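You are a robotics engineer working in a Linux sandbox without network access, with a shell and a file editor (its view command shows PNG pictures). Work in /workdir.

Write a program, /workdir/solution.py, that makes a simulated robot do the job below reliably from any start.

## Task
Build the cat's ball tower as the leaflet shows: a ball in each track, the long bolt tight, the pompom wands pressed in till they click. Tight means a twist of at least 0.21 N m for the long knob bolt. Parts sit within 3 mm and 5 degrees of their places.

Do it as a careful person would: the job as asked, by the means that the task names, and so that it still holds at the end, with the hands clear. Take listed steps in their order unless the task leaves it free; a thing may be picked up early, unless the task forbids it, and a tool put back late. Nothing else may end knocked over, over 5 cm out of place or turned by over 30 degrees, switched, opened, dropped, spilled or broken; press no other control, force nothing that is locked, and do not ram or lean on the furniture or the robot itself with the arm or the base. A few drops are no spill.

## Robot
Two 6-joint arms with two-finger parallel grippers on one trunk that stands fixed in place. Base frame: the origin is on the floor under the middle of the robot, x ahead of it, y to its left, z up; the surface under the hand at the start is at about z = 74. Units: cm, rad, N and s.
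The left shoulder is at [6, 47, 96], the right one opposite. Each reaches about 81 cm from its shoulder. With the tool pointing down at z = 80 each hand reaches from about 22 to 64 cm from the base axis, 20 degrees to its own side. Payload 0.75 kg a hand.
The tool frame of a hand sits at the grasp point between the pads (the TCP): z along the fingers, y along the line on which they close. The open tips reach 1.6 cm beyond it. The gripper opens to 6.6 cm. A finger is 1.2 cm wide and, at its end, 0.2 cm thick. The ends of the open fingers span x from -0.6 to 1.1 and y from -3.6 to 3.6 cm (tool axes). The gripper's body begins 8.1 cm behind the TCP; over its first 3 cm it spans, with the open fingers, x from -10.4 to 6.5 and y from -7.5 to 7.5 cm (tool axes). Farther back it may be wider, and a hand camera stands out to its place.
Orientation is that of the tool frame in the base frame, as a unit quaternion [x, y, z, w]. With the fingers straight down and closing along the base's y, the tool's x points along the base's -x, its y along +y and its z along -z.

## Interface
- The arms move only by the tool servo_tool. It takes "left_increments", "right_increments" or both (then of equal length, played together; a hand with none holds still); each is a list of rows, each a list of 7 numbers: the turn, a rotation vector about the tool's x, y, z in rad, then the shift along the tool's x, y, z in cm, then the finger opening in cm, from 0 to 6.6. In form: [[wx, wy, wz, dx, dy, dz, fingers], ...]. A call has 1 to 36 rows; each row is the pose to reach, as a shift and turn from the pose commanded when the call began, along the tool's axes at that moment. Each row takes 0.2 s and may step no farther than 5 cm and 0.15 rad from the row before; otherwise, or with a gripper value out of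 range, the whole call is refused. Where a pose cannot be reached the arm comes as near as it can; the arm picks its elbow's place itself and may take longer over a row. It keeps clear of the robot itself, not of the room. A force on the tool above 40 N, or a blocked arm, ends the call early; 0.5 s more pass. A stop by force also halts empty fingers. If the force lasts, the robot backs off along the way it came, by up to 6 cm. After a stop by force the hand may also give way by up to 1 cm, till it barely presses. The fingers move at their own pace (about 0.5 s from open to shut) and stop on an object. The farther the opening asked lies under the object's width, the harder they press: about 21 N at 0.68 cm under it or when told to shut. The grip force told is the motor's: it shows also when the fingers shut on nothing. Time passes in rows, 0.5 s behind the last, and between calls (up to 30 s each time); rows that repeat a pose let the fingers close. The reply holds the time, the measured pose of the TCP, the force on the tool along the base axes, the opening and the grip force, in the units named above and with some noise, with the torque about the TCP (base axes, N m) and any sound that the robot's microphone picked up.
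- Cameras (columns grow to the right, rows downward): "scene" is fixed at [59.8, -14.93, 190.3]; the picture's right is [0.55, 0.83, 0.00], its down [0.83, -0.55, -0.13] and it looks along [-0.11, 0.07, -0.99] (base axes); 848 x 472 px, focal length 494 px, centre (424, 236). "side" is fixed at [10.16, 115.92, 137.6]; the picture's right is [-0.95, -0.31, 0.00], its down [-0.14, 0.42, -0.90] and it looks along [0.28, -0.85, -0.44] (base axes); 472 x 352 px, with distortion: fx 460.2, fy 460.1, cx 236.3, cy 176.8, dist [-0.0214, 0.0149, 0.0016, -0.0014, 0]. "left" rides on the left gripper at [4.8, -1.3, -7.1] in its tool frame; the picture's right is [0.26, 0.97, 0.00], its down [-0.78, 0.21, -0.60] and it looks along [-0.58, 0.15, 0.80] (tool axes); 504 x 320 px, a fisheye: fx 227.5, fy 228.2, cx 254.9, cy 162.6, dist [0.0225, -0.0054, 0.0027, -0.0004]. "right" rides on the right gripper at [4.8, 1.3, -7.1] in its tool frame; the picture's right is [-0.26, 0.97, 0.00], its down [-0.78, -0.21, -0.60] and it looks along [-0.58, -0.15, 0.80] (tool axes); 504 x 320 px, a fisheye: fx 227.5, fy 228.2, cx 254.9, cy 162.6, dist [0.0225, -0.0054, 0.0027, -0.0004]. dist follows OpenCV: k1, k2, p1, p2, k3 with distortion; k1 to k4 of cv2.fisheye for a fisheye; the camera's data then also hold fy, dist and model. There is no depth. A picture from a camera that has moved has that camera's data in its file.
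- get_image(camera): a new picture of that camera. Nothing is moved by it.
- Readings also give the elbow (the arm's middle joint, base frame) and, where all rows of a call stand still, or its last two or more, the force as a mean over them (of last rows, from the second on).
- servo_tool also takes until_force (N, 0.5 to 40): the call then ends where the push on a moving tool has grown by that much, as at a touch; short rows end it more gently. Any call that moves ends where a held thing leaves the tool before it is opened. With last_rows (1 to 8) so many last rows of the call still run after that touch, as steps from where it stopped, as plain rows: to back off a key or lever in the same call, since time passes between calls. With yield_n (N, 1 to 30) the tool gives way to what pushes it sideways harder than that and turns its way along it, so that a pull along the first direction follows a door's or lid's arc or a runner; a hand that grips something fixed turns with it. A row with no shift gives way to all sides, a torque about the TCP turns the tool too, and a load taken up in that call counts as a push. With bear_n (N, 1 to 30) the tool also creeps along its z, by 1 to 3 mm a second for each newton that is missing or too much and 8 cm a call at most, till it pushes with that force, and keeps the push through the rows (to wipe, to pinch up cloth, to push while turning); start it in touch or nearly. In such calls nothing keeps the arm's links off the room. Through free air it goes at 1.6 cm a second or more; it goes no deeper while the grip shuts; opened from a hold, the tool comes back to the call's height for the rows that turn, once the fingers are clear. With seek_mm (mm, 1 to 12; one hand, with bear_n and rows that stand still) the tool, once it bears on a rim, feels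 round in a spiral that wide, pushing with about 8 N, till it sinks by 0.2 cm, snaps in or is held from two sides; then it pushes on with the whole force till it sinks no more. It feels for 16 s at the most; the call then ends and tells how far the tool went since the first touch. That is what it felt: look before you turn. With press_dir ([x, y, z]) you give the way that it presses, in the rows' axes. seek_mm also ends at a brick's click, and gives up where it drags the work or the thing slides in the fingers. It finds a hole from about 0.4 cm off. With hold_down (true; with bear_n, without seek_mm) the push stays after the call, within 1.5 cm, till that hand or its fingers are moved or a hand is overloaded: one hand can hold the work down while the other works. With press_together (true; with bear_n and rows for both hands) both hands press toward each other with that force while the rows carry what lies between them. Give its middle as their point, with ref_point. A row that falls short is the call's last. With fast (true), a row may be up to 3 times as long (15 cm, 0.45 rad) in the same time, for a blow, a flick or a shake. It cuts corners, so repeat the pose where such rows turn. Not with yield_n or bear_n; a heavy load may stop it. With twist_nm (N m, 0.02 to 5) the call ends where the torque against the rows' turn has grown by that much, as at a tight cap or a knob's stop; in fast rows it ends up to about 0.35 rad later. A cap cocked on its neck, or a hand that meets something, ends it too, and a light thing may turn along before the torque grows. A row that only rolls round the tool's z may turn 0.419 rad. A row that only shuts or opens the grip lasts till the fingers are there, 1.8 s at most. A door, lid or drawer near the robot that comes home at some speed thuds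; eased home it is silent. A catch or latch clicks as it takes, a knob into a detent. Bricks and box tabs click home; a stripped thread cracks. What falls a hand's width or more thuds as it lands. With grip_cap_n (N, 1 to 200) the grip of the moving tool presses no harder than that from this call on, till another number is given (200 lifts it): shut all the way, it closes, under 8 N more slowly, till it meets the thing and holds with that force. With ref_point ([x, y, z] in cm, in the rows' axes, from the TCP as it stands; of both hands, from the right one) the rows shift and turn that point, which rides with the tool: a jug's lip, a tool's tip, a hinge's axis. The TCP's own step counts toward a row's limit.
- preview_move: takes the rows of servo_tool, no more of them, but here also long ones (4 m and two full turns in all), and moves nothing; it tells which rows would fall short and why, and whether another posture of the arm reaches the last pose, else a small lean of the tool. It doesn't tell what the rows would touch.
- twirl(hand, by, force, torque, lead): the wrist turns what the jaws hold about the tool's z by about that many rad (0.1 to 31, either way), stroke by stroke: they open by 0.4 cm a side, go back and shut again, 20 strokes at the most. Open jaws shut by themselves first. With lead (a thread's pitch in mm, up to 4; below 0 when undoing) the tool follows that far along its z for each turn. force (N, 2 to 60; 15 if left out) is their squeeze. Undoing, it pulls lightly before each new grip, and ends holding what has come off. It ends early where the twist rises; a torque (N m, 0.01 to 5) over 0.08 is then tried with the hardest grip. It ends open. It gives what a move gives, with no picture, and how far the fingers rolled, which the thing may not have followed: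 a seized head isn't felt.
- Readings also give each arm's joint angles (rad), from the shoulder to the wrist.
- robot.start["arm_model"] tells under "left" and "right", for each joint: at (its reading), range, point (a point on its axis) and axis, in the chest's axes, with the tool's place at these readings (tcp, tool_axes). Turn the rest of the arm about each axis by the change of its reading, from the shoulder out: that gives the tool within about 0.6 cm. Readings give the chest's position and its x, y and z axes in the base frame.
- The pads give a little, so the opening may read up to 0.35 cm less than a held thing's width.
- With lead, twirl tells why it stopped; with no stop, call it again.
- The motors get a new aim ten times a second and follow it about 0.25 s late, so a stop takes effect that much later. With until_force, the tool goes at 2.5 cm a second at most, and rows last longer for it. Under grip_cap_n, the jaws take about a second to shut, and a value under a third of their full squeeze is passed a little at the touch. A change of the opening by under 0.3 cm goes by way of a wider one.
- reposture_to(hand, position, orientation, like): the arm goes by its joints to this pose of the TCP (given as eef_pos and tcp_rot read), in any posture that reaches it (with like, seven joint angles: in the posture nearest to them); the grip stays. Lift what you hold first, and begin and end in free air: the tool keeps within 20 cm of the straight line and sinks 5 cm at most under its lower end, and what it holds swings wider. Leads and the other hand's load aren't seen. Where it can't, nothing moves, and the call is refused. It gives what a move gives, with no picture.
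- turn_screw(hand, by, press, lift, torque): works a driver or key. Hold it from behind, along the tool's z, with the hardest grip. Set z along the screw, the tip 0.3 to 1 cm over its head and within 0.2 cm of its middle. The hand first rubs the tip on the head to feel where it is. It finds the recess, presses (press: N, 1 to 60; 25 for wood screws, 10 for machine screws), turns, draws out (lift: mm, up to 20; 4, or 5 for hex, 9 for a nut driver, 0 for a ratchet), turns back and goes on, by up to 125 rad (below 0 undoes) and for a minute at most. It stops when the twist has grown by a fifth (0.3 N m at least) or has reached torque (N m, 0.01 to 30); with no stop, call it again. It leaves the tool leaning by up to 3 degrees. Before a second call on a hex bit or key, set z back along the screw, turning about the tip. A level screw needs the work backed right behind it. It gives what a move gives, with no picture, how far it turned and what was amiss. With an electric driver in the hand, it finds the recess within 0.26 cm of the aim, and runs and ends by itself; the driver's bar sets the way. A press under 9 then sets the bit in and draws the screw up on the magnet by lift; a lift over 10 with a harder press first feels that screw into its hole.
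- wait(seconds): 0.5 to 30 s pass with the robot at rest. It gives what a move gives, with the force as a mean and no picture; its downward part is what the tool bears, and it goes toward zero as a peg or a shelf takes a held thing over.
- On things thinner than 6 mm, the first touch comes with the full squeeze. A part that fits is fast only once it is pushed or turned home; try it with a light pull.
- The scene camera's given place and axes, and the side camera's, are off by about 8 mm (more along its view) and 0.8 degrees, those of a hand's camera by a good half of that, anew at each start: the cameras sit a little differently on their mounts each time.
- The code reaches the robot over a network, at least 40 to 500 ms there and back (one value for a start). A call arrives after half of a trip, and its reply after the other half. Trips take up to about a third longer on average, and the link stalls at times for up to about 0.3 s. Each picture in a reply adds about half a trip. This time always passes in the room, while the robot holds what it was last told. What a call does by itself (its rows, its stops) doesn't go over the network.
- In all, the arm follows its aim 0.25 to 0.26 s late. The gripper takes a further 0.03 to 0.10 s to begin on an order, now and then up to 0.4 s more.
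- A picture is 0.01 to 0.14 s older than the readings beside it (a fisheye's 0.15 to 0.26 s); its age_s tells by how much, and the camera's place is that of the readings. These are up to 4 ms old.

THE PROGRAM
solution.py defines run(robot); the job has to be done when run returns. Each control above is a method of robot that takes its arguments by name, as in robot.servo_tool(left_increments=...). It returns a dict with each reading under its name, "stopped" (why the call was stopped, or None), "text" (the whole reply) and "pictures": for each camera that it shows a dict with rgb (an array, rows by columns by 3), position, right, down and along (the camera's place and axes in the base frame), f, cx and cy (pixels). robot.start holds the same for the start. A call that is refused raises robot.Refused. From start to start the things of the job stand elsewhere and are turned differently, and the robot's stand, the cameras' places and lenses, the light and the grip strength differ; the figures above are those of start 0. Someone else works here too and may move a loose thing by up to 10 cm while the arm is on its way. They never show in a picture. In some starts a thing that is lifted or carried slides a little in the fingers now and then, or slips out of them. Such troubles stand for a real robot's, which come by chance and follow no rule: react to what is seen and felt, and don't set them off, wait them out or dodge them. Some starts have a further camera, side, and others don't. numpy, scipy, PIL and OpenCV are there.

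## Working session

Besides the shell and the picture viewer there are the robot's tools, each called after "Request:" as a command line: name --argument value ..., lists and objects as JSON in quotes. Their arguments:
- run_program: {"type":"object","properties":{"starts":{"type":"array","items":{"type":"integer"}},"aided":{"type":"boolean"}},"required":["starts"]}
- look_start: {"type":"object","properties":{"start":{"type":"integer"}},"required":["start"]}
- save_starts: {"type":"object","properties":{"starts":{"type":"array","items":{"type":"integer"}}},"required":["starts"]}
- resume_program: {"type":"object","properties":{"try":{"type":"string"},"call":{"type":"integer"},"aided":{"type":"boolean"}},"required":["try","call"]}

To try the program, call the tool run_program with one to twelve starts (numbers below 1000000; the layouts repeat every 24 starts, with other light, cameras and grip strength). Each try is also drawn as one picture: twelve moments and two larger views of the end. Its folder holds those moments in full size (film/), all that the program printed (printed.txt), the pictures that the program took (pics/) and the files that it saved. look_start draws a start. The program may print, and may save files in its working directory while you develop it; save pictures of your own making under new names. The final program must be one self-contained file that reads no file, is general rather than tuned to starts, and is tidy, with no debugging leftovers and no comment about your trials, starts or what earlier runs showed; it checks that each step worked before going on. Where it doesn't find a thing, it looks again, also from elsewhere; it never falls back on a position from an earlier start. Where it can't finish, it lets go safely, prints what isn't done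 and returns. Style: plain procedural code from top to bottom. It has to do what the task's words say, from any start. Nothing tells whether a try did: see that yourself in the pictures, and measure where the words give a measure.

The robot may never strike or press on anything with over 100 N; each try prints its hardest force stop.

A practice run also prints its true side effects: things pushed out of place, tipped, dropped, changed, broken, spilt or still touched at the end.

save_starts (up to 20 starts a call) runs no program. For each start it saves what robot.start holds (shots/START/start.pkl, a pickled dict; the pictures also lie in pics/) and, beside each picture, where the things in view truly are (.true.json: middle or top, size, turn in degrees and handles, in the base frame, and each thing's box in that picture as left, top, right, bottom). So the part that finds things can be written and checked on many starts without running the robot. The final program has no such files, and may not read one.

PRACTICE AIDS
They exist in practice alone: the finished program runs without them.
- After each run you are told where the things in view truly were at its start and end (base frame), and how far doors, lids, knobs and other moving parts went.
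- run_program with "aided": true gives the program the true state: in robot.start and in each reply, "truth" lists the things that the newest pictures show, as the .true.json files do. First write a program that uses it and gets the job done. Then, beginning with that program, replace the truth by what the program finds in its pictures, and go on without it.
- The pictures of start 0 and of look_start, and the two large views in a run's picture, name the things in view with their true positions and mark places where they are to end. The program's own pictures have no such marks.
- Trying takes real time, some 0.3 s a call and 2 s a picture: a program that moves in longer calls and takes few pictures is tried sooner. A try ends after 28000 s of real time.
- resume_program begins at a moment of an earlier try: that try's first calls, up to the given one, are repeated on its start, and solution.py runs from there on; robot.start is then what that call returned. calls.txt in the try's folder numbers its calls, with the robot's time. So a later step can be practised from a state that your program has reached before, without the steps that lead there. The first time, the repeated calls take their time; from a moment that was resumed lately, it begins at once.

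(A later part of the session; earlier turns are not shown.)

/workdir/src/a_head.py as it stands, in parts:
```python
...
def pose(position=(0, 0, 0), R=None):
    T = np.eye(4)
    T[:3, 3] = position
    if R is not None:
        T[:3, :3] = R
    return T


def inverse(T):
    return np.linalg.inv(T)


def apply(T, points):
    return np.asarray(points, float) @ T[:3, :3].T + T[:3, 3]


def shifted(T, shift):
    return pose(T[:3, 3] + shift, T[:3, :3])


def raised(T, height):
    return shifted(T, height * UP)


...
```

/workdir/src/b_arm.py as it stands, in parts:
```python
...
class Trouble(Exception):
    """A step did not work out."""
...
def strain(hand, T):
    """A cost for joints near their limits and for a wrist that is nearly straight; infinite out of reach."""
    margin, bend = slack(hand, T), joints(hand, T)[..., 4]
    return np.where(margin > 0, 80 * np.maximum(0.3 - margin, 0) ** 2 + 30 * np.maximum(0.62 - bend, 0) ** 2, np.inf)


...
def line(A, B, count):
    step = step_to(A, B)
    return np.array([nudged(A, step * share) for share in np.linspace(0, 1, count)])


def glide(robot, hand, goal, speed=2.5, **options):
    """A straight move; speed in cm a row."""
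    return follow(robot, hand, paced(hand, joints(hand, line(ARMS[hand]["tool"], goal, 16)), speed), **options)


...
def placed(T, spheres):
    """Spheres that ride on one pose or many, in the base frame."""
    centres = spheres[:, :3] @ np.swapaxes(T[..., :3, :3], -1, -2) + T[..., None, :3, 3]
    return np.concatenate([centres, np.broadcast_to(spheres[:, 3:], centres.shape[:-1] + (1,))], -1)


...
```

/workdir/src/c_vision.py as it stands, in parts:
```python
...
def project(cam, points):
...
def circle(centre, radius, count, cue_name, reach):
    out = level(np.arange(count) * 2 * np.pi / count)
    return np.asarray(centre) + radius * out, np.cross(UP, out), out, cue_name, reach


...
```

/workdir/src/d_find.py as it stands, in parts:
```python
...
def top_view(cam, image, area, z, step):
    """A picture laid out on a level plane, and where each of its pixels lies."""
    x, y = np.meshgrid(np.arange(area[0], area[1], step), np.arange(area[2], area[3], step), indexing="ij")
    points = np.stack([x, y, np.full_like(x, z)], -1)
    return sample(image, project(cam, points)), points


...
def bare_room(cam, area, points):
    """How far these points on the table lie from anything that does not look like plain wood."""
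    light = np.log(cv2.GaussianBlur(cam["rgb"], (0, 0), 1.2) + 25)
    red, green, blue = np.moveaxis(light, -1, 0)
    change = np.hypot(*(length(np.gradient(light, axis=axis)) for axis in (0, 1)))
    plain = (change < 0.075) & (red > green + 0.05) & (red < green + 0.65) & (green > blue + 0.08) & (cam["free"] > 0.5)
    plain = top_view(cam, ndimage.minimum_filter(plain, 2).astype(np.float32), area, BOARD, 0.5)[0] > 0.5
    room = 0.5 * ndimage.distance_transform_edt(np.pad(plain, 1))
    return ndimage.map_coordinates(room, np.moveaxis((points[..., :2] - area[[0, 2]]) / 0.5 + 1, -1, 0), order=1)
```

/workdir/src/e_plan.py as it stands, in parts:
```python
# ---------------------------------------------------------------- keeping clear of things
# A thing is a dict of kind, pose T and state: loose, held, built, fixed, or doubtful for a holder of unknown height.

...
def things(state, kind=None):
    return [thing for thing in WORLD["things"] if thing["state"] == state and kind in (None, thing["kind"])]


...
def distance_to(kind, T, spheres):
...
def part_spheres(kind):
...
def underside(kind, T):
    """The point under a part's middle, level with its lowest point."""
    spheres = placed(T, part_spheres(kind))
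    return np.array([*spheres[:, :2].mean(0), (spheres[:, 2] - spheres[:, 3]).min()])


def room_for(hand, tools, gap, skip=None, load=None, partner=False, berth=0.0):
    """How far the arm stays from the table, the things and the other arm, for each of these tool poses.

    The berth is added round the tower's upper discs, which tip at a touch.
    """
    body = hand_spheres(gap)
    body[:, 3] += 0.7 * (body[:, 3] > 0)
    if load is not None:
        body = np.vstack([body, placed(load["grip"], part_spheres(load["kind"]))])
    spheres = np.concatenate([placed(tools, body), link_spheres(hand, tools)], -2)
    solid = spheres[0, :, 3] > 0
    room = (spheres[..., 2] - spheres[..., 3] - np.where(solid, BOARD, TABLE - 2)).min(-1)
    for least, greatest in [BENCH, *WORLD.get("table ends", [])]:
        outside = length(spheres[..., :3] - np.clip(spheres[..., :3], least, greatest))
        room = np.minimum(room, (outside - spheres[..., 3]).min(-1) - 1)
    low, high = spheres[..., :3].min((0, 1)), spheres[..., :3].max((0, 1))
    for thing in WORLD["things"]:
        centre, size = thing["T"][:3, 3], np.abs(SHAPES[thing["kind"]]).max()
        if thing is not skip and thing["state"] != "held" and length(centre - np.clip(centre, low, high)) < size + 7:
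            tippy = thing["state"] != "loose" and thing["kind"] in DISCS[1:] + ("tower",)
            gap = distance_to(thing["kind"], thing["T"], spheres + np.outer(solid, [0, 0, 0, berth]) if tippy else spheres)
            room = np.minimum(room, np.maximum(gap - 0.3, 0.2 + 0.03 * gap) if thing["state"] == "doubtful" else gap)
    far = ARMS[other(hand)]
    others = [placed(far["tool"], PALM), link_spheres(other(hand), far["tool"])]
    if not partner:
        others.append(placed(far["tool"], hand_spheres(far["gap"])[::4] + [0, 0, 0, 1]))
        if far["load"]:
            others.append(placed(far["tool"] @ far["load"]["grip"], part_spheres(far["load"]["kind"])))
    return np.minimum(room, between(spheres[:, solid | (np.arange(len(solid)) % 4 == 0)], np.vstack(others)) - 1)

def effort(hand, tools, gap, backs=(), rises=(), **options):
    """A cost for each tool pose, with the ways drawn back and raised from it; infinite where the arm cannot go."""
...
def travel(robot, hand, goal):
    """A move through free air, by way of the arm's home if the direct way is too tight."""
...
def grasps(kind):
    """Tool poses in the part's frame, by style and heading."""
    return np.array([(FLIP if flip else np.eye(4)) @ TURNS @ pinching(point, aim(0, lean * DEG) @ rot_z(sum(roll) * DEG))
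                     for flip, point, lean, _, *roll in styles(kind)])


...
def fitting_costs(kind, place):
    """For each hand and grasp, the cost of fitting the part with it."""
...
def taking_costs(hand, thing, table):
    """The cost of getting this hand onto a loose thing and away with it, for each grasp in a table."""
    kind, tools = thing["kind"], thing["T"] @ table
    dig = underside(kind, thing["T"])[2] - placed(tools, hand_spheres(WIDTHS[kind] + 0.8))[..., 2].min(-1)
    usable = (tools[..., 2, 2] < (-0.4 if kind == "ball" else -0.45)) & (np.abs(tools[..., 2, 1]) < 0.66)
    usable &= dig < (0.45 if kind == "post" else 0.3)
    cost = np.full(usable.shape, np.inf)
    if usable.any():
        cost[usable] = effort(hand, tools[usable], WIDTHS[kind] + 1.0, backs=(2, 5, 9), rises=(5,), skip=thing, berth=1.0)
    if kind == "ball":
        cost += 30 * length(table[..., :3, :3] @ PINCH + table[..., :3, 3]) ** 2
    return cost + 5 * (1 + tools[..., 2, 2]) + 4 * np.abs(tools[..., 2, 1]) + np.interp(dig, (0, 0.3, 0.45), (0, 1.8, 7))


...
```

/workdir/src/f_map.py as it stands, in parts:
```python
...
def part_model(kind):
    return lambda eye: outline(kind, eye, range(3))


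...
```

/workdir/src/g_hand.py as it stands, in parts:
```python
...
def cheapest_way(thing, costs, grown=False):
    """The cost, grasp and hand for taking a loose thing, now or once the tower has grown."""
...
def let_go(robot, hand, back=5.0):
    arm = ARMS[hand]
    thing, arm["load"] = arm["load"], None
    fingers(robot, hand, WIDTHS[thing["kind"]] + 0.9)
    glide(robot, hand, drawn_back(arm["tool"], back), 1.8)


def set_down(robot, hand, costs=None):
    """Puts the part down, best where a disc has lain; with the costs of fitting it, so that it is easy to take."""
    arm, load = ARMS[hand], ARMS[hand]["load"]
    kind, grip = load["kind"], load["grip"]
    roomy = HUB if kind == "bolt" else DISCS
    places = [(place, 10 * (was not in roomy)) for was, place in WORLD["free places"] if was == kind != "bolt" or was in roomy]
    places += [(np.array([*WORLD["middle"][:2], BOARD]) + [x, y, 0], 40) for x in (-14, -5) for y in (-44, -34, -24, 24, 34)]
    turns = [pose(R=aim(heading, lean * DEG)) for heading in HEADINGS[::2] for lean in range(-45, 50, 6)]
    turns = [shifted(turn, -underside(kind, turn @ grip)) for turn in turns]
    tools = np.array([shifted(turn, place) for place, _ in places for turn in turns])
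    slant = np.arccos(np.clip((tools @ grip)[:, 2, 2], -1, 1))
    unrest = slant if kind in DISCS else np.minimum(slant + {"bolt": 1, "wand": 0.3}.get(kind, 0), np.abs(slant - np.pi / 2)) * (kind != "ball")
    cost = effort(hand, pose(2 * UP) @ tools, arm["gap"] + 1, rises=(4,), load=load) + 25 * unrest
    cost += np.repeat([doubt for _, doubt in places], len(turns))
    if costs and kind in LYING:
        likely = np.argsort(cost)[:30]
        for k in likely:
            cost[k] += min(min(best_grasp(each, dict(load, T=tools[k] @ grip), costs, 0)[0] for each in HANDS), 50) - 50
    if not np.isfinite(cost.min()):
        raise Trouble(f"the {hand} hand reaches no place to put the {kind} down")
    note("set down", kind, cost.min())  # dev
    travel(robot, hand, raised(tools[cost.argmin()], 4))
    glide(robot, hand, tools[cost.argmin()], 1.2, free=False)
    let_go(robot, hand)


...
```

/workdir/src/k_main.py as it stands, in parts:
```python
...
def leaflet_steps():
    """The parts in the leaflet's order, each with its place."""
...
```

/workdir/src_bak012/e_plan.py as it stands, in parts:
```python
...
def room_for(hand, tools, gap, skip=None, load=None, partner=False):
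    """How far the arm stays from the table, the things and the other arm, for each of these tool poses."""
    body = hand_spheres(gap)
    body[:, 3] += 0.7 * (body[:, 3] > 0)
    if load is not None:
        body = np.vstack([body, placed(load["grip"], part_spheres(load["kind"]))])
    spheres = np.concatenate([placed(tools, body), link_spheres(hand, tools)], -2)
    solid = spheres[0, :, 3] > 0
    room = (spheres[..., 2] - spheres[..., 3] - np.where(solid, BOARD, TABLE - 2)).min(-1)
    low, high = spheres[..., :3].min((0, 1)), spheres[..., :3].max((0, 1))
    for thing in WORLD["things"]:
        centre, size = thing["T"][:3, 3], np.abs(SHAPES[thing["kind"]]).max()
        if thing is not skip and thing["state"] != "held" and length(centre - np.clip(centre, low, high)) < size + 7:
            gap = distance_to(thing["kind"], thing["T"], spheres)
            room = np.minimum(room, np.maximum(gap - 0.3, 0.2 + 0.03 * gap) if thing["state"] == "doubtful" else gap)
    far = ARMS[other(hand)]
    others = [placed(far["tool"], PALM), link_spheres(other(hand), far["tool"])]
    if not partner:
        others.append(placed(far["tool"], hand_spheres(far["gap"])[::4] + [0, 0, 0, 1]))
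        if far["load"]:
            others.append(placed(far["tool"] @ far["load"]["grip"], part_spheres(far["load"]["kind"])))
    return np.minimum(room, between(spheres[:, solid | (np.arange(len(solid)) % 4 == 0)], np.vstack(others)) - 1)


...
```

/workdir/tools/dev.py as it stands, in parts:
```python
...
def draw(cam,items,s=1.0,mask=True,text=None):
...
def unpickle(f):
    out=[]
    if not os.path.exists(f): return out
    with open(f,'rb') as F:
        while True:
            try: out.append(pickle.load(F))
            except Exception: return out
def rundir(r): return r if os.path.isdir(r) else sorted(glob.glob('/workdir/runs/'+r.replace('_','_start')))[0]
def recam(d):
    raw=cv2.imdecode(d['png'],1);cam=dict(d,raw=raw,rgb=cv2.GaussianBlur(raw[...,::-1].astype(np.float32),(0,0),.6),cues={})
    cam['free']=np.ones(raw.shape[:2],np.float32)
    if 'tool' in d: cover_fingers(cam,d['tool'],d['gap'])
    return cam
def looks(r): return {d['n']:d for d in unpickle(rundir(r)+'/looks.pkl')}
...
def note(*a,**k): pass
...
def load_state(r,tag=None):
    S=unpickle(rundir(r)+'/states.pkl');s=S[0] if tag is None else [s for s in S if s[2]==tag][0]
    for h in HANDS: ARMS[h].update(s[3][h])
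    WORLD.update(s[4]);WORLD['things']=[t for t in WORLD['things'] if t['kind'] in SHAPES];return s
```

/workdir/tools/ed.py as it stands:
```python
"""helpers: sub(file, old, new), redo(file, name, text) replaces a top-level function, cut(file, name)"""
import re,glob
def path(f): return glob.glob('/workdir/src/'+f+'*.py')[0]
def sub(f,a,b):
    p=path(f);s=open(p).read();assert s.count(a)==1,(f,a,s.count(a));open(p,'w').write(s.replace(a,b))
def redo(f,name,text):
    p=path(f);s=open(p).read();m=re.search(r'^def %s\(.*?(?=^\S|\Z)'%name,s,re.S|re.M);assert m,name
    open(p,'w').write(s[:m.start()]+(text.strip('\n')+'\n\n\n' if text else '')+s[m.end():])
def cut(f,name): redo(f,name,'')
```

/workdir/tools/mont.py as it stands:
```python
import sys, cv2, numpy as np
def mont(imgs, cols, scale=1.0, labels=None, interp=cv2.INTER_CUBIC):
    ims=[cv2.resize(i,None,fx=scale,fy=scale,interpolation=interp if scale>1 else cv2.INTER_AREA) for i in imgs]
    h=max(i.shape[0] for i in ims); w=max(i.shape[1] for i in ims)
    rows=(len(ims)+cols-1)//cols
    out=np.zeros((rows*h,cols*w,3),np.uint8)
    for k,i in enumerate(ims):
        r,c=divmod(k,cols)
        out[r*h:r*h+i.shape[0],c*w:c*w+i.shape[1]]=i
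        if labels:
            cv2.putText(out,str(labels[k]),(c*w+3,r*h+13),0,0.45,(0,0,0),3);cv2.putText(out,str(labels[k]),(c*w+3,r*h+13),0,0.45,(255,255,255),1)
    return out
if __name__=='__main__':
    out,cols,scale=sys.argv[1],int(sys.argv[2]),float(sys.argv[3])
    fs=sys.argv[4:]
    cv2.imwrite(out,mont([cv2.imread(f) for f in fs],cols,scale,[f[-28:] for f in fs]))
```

View /workdir/v/a.png

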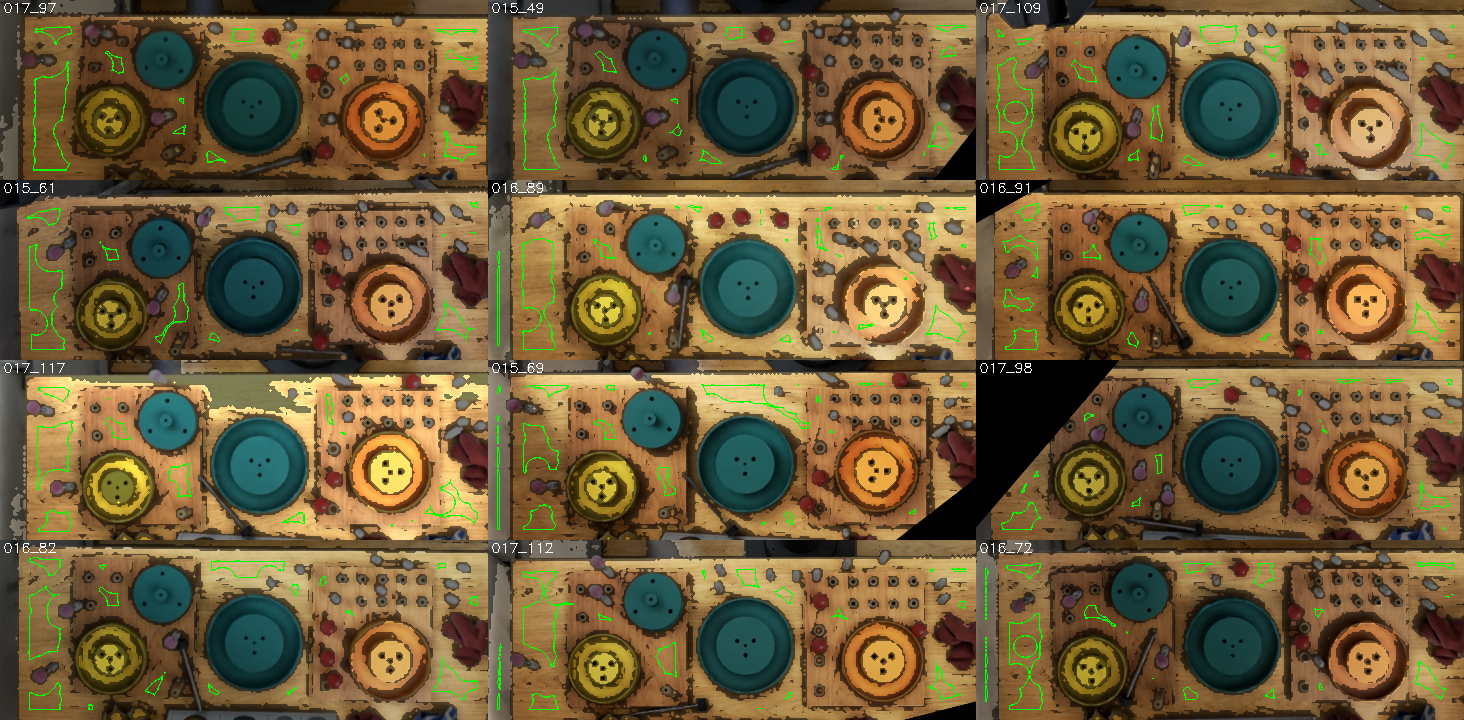

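```bash
cd /workdir && python3 - <<'E'
import sys;sys.path.insert(0,'tools')
from ed import *
sub('d','(red > green + 0.05)','(red > green - 0.01)')
sub('d','(green > blue + 0.08)','(green > blue + 0.12)')
sub('e','''            tippy = thing["state"] != "loose" and thing["kind"] in DISCS[1:] + ("tower",)
            gap = distance_to(thing["kind"], thing["T"], spheres + np.outer(solid, [0, 0, 0, berth]) if tippy else spheres)
''','''            gap = distance_to(thing["kind"], thing["T"], spheres)
            if wary and thing["state"] != "loose" and thing["kind"] in DISCS[1:] + ("tower",):
                gap = np.interp(gap, (-0.2, 0.3, 1.2, 100), (BRUSH, -0.15, 0.2, 99))
''')
sub('e','berth=0.0','wary=False');sub('e','berth=1.0','wary=True')
sub('e',"The berth is added round the tower's upper discs, which tip at a touch.","If wary, it counts up to 1 cm less round the tower's upper discs, which tip at a touch.")
redo('g','set_down','''def resting_place(hand, load, costs=None):
    """The cost and the tool's pose for putting a part down, best where a disc has lain or else on bare wood.

    With the costs of fitting the part, it also counts how easy it will be to take again.
    """
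    kind, grip, area = load["kind"], load["grip"], WORLD["area"]
    roomy = HUB if kind == "bolt" else DISCS
    turns = np.array([pose(R=aim(heading, lean * DEG)) for heading in HEADINGS for lean in range(-45, 50, 6)])
    slant = np.arccos(np.clip((turns @ grip)[:, 2, 2], -1, 1))
    unrest = np.minimum(slant + {"bolt": 1, "wand": 0.3}.get(kind, 0), np.abs(slant - np.pi / 2) + 9 * (kind in DISCS)) * (kind != "ball")
    turns = np.array([shifted(turn, -underside(kind, turn @ grip)) for turn in turns])
    points = top_view(WORLD["view"], WORLD["view"]["free"], area + [6, -4, 5, -5], BOARD, 2.0)[1].reshape(-1, 3)
    known = [(place, 10 * (was not in roomy)) for was, place in WORLD["free places"] if was == kind != "bolt" or was in roomy]
    places = np.array([place for place, _ in known] + list(points[np.argsort(-bare_room(WORLD["view"], area, points))[:120]]))
    tools = np.array([pose(place) @ turns for place in places])
    spheres = placed(tools @ grip, part_spheres(kind)[::-4])
    room = (bare_room(WORLD["view"], area, spheres) - spheres[..., 3]).min(-1)
    cost = np.interp(room, (-0.5, 0.5, 1.5, 4), (60, 30, 17, 11))
    cost[:len(known)] = np.reshape([doubt for _, doubt in known], (-1, 1))
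    tools, cost = tools.reshape(-1, 4, 4), (cost + 25 * unrest).ravel()
    likely = np.argsort(cost + strain(hand, pose(4 * UP) @ tools))[:1500]
    tools, cost = tools[likely], cost[likely]
    cost += effort(hand, pose(2 * UP) @ tools, WIDTHS[kind] + 1, rises=(4,), backs=(3,), load=load, wary=True)
    if costs and kind in LYING:
        for k in np.argsort(cost)[:90:2]:
            cost[k] += min(cheapest_way(dict(load, T=tools[k] @ grip), costs, kind == "bolt")[0], 50) - 50
    return cost.min(), tools[cost.argmin()]


def set_down(robot, hand, costs=None):
    cost, tool = resting_place(hand, ARMS[hand]["load"], costs)
    if not np.isfinite(cost):
        raise Trouble(f"the {hand} hand reaches no place to put its part down")
    note("set down", cost, tool[:3, 3])  # dev
    travel(robot, hand, raised(tool, 4))
    glide(robot, hand, tool, 1.2, free=False)
    let_go(robot, hand)
''')
E
cat > tools/t.py <<'E'
from dev import *
ims=[]
for r in '017_97 015_49 017_109 015_61 016_89 016_91 017_117 015_69 016_82'.split():
    s=load_state(r,0);L=looks(r);d=[d for d in L.values() if d['hand']=='scene'][2];cam=recam(d);area=WORLD['area'];WORLD['view']=cam
    W=[s for s in unpickle(rundir(r)+'/states.pkl') if s[2]==1][0][4]
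    WORLD['things']=[t for t in WORLD['things'] if t['state']!='doubtful' and t['kind']!='bolt']
    WORLD['things']+=[dict(t,T=shifted(t['T'],(WORLD['tower']-W['tower'])[:3,3])) for t in W['things'] if t['kind']=='tube' and t['state']=='fixed' or t['kind']=='bolt']
    bolt=things('loose','bolt')[0];steps=leaflet_steps();costs=fitting_costs('bolt',steps[15][1])
    zero={h:np.zeros(grasps('bolt').shape[:2]) for h in HANDS}
    c,g,h=cheapest_way(bolt,zero);later=cheapest_way(bolt,zero,True)[0];lt=cheapest_way(bolt,costs,True)[0]
    bolt['state']='held';t0=time.time()
    cost,tool=resting_place(h,dict(bolt,grip=inverse(g)),costs);T=tool@inverse(g)
    print(r,h,'now %.0f later %.0f %.0f place %.0f'%(c,later,lt,cost+50),'then %.0f'%cheapest_way(dict(bolt,T=T),costs,True)[0],'%.0fs'%(time.time()-t0),T[:3,2])
    im=draw(cam,[(T,part_model('bolt'))],1,False)
    for a,col in ((T,(255,0,0)),(bolt['T'],(0,0,255))):
        p=project(cam,apply(a,BOLT_AXIS[[0,-1]])).astype(int);cv2.line(im,p[0],p[1],col,2);cv2.circle(im,p[1],6,col,-1)
    im=top_view(cam,im.astype(np.float32),area+[-4,4,-4,4],BOARD,.25)[0].astype(np.uint8).copy()
    cv2.putText(im,r,(3,12),0,.45,(255,255,255),1);ims.append(im[:210,:518])
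cv2.imwrite('v/a.png',np.vstack([np.hstack(ims[i:i+3]) for i in range(0,9,3)]))
E
rm v/a.png; python3 tools/t.py
```

```text
017_97 left now 12 later inf inf place 33 then 3 15s [-0.17 -0.98  0.05]
015_49 left now 9 later 26 31 place 38 then 4 10s [-0.64  0.76  0.05]Traceback (most recent call last):
  File "/workdir/tools/t.py", line 8, in <module>
    bolt=things('loose','bolt')[0];steps=leaflet_steps();costs=fitting_costs('bolt',steps[15][1])
         ~~~~~~~~~~~~~~~~~~~~~~^^^
IndexError: list index out of range
```

View /workdir/v/a.png

```text
The path /workdir/v/a.png does not exist. Please provide a valid path.
```

```bash
cd /workdir && sed -i "s/if s\[2\]==1\]\[0\]\[4\]/if s[2] and any(t['kind']=='bolt' for t in s[4]['things'])][0][4]/" tools/t.py; python3 tools/t.py; grep survey runs/017_start109/log.txt | grep -o "'bolt': [^]]*" | tr '\n' ' ' | sed "s/'bolt': //g"
```

```text
017_97 left now 12 later inf inf place 33 then 3 15s [-0.17 -0.98  0.05]
015_49 left now 9 later 26 31 place 38 then 4 10s [-0.64  0.76  0.05]
017_109 right now 17 later 24 35 place 18 then 3 8s [ 0.94  0.34 -0.  ]
015_61 right now 6 later 19 30 place 19 then 5 9s [ 1. -0. -0.]
016_89 right now 3 later 11 22 place 20 then 2 10s [-0.98 -0.17  0.05]
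016_91 right now 3 later inf inf place 24 then 2 8s [ 0.98 -0.17  0.05]
017_117 right now 5 later inf inf place 24 then 4 9s [ 0.34  0.94 -0.02]
015_69 right now 3 later 5 16 place 24 then 6 11s [ 0.34  0.94 -0.02]
016_82 right now 3 later 6 16 place 20 then 3 8s [-0.98  0.17  0.05]
[ [ [ [ [ [ [ [ [55 [57 [57 [57 [57 [57 [57 [ [ [ [ [ [ [ [ [ [ [ [ [92 [ [ [ [ 
```

View /workdir/v/a.png

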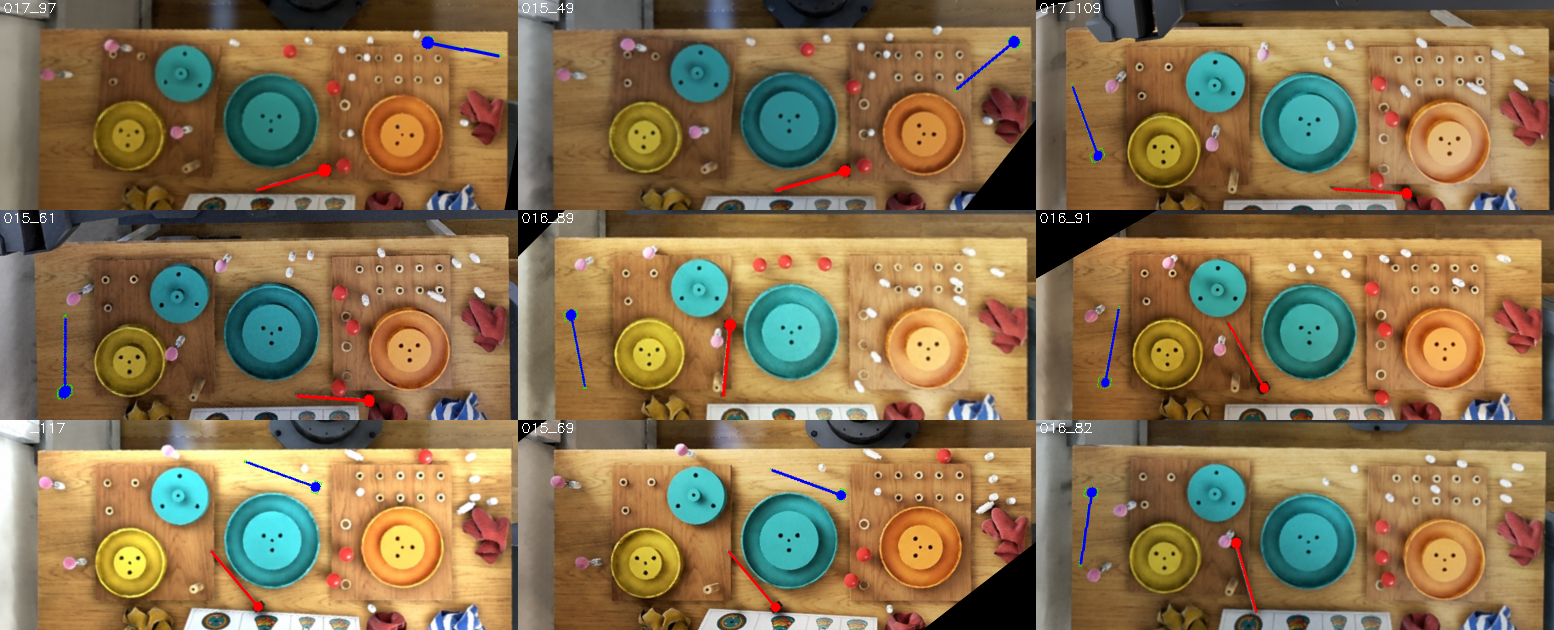

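```bash
cd /workdir && wc -l src/*.py && cat src/k_main.py && cat tools/build.sh
```

```text
   141 src/a_head.py
   322 src/b_arm.py
   425 src/c_vision.py
   144 src/d_find.py
   353 src/e_plan.py
   276 src/f_map.py
   347 src/g_hand.py
   447 src/h_fit.py
   108 src/k_main.py
    60 src/x0.py
    83 src/x1.py
    90 src/x2.py
    75 src/x3.py
    19 src/x4.py
     1 src/x5.py
    42 src/x6.py
    16 src/x7.py
    79 src/y_dev.py
  3028 total
# ---------------------------------------------------------------- the job

def farthest_first(points):
    tower = WORLD["tower"]
    shoulder = ARMS[nearest_hand(tower[:3, 3])]["shoulder"]
    return sorted(points, key=lambda point: -length(apply(tower, point) - shoulder))


def leaflet_steps():
    """The parts in the leaflet's order, each with its place."""
    steps = []
    for floor, (below, above) in enumerate(zip(DISCS, DISCS[1:])):
        top = 5.0 * floor
        steps += [("post", pose(hole + (top + 1.5) * UP)) for hole in farthest_first(hole_places(below))]
        steps.append(("ball", pose([(HUB[below] + SHAPES[below][0][0] - RIM) / 2, 0, top - GROOVE + BALL])))
        steps.append((above, pose((top + 3.0 - SHAPES[above][0][1]) * UP)))
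    roof = steps[-1][1][2, 3]
    steps.append(("bolt", pose((roof + 2.2) * UP)))
    return steps + [("wand", pose(hole + (roof + 1.2) * UP)) for hole in farthest_first(hole_places("roof"))]


def fit_part(robot, kind, place):
    """Gets one part into its place, unless the last one that left the fingers has come to sit there."""
    action = {"post": fit_post, "ball": fit_ball, "bolt": fit_bolt, "wand": fit_wand}.get(kind, fit_disc_on_posts)
    there = WORLD["brought"] and not any(arm["load"] for arm in ARMS.values()) and in_place(robot, kind, place)
    if not there and not action(robot, kind, place):
        raise Trouble(f"the {kind} does not sit in its place")
    WORLD["brought"] = False
    SOUNDS.clear()
    add_to_tower(kind, place)


def back_off(robot):
    """Gets both hands out of whatever they are near."""
    for hand in empty_first():
        arm = ARMS[hand]
        if arm["load"] and arm["load"]["kind"] == "wand" and clicked():
            let_go(robot, hand)
        load = arm["load"]
        if not load and arm["opening"] < arm["gap"] + 0.1 and arm["gap"] < 6:
            fingers(robot, hand, arm["gap"] + 0.8, grip_cap_n=200)
        if room_for(hand, arm["tool"][None], arm["gap"], load=load)[0] > 3:
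            continue
        goal = drawn_back(arm["tool"], 4)
        if load:
            foot, top = underside(load["kind"], arm["tool"] @ load["grip"]), top_disc()["T"][:3, 3]
            goal = raised(arm["tool"], max(4, (top[2] + 5 - foot[2]) * (length((foot - top)[:2]) < 4)))
        glide(robot, hand, goal, 1.5)


def keep_trying(robot, action, *details):
    """Does one step, beginning anew with a fresh look at the table after each mishap."""
    for attempt in range(14):
        try:
            if attempt:
                back_off(robot)
            if things("built"):
                survey(robot)
            for hand in HANDS:
                if ARMS[hand]["load"] and attempt % 2 == 0:
                    set_down(robot, hand)
                    survey(robot)
            return action(robot, *details)
        except MISHAPS as mishap:
            note("TROUBLE", mishap, "" if isinstance(mishap, Trouble) else traceback.format_exc())  # dev
            DEV["troubles"].append(str(mishap))  # dev
            if len(DEV["troubles"]) > DEV["patience"]: raise  # dev
            last = mishap
    raise last


def clear_hands(robot):
    """Puts down what is still held and takes both arms away from the work."""
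    for attempt in range(4):
        try:
            if attempt or any(arm["load"] for arm in ARMS.values()):
                back_off(robot)
            for hand in empty_first():
                if ARMS[hand]["load"]:
                    set_down(robot, hand)
                park(robot, hand)
            return
        except MISHAPS as mishap:
            print(f"Clearing the hands: {mishap}")


def run(robot):
    robot = Spy(robot); DEV["truth"] = robot.truth  # dev
    set_up_arms(robot)
    try:
        keep_trying(robot, find_base)
        keep_trying(robot, find_holder)
        WORLD["steps"] = leaflet_steps()  # dev
        for kind, place in leaflet_steps():
            keep_state(len(things("built")) - 1)  # dev
            keep_trying(robot, fit_part, kind, place)
            if kind == "bolt":
                keep_state("tighten")  # dev
                keep_trying(robot, tighten_bolt, place)
        print("The tower is built.")
    except MISHAPS as mishap:
        missing = {kind: count - len(things("built", kind)) for kind, count in COUNTS.items() if kind != "base"}
        parts = ", ".join(f"{count} x {kind}" for kind, count in missing.items() if count)
        print(f"Not done, as {mishap}. Still to be fitted: {parts}.")
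    clear_hands(robot)
    keep_state("end"); print(len(things("built")) - 1, len(DEV["troubles"]))  # dev


cd /workdir; cat src/[a-w]_*.py src/y_dev.py $1 > solution.py; python3 -c "import solution"
```

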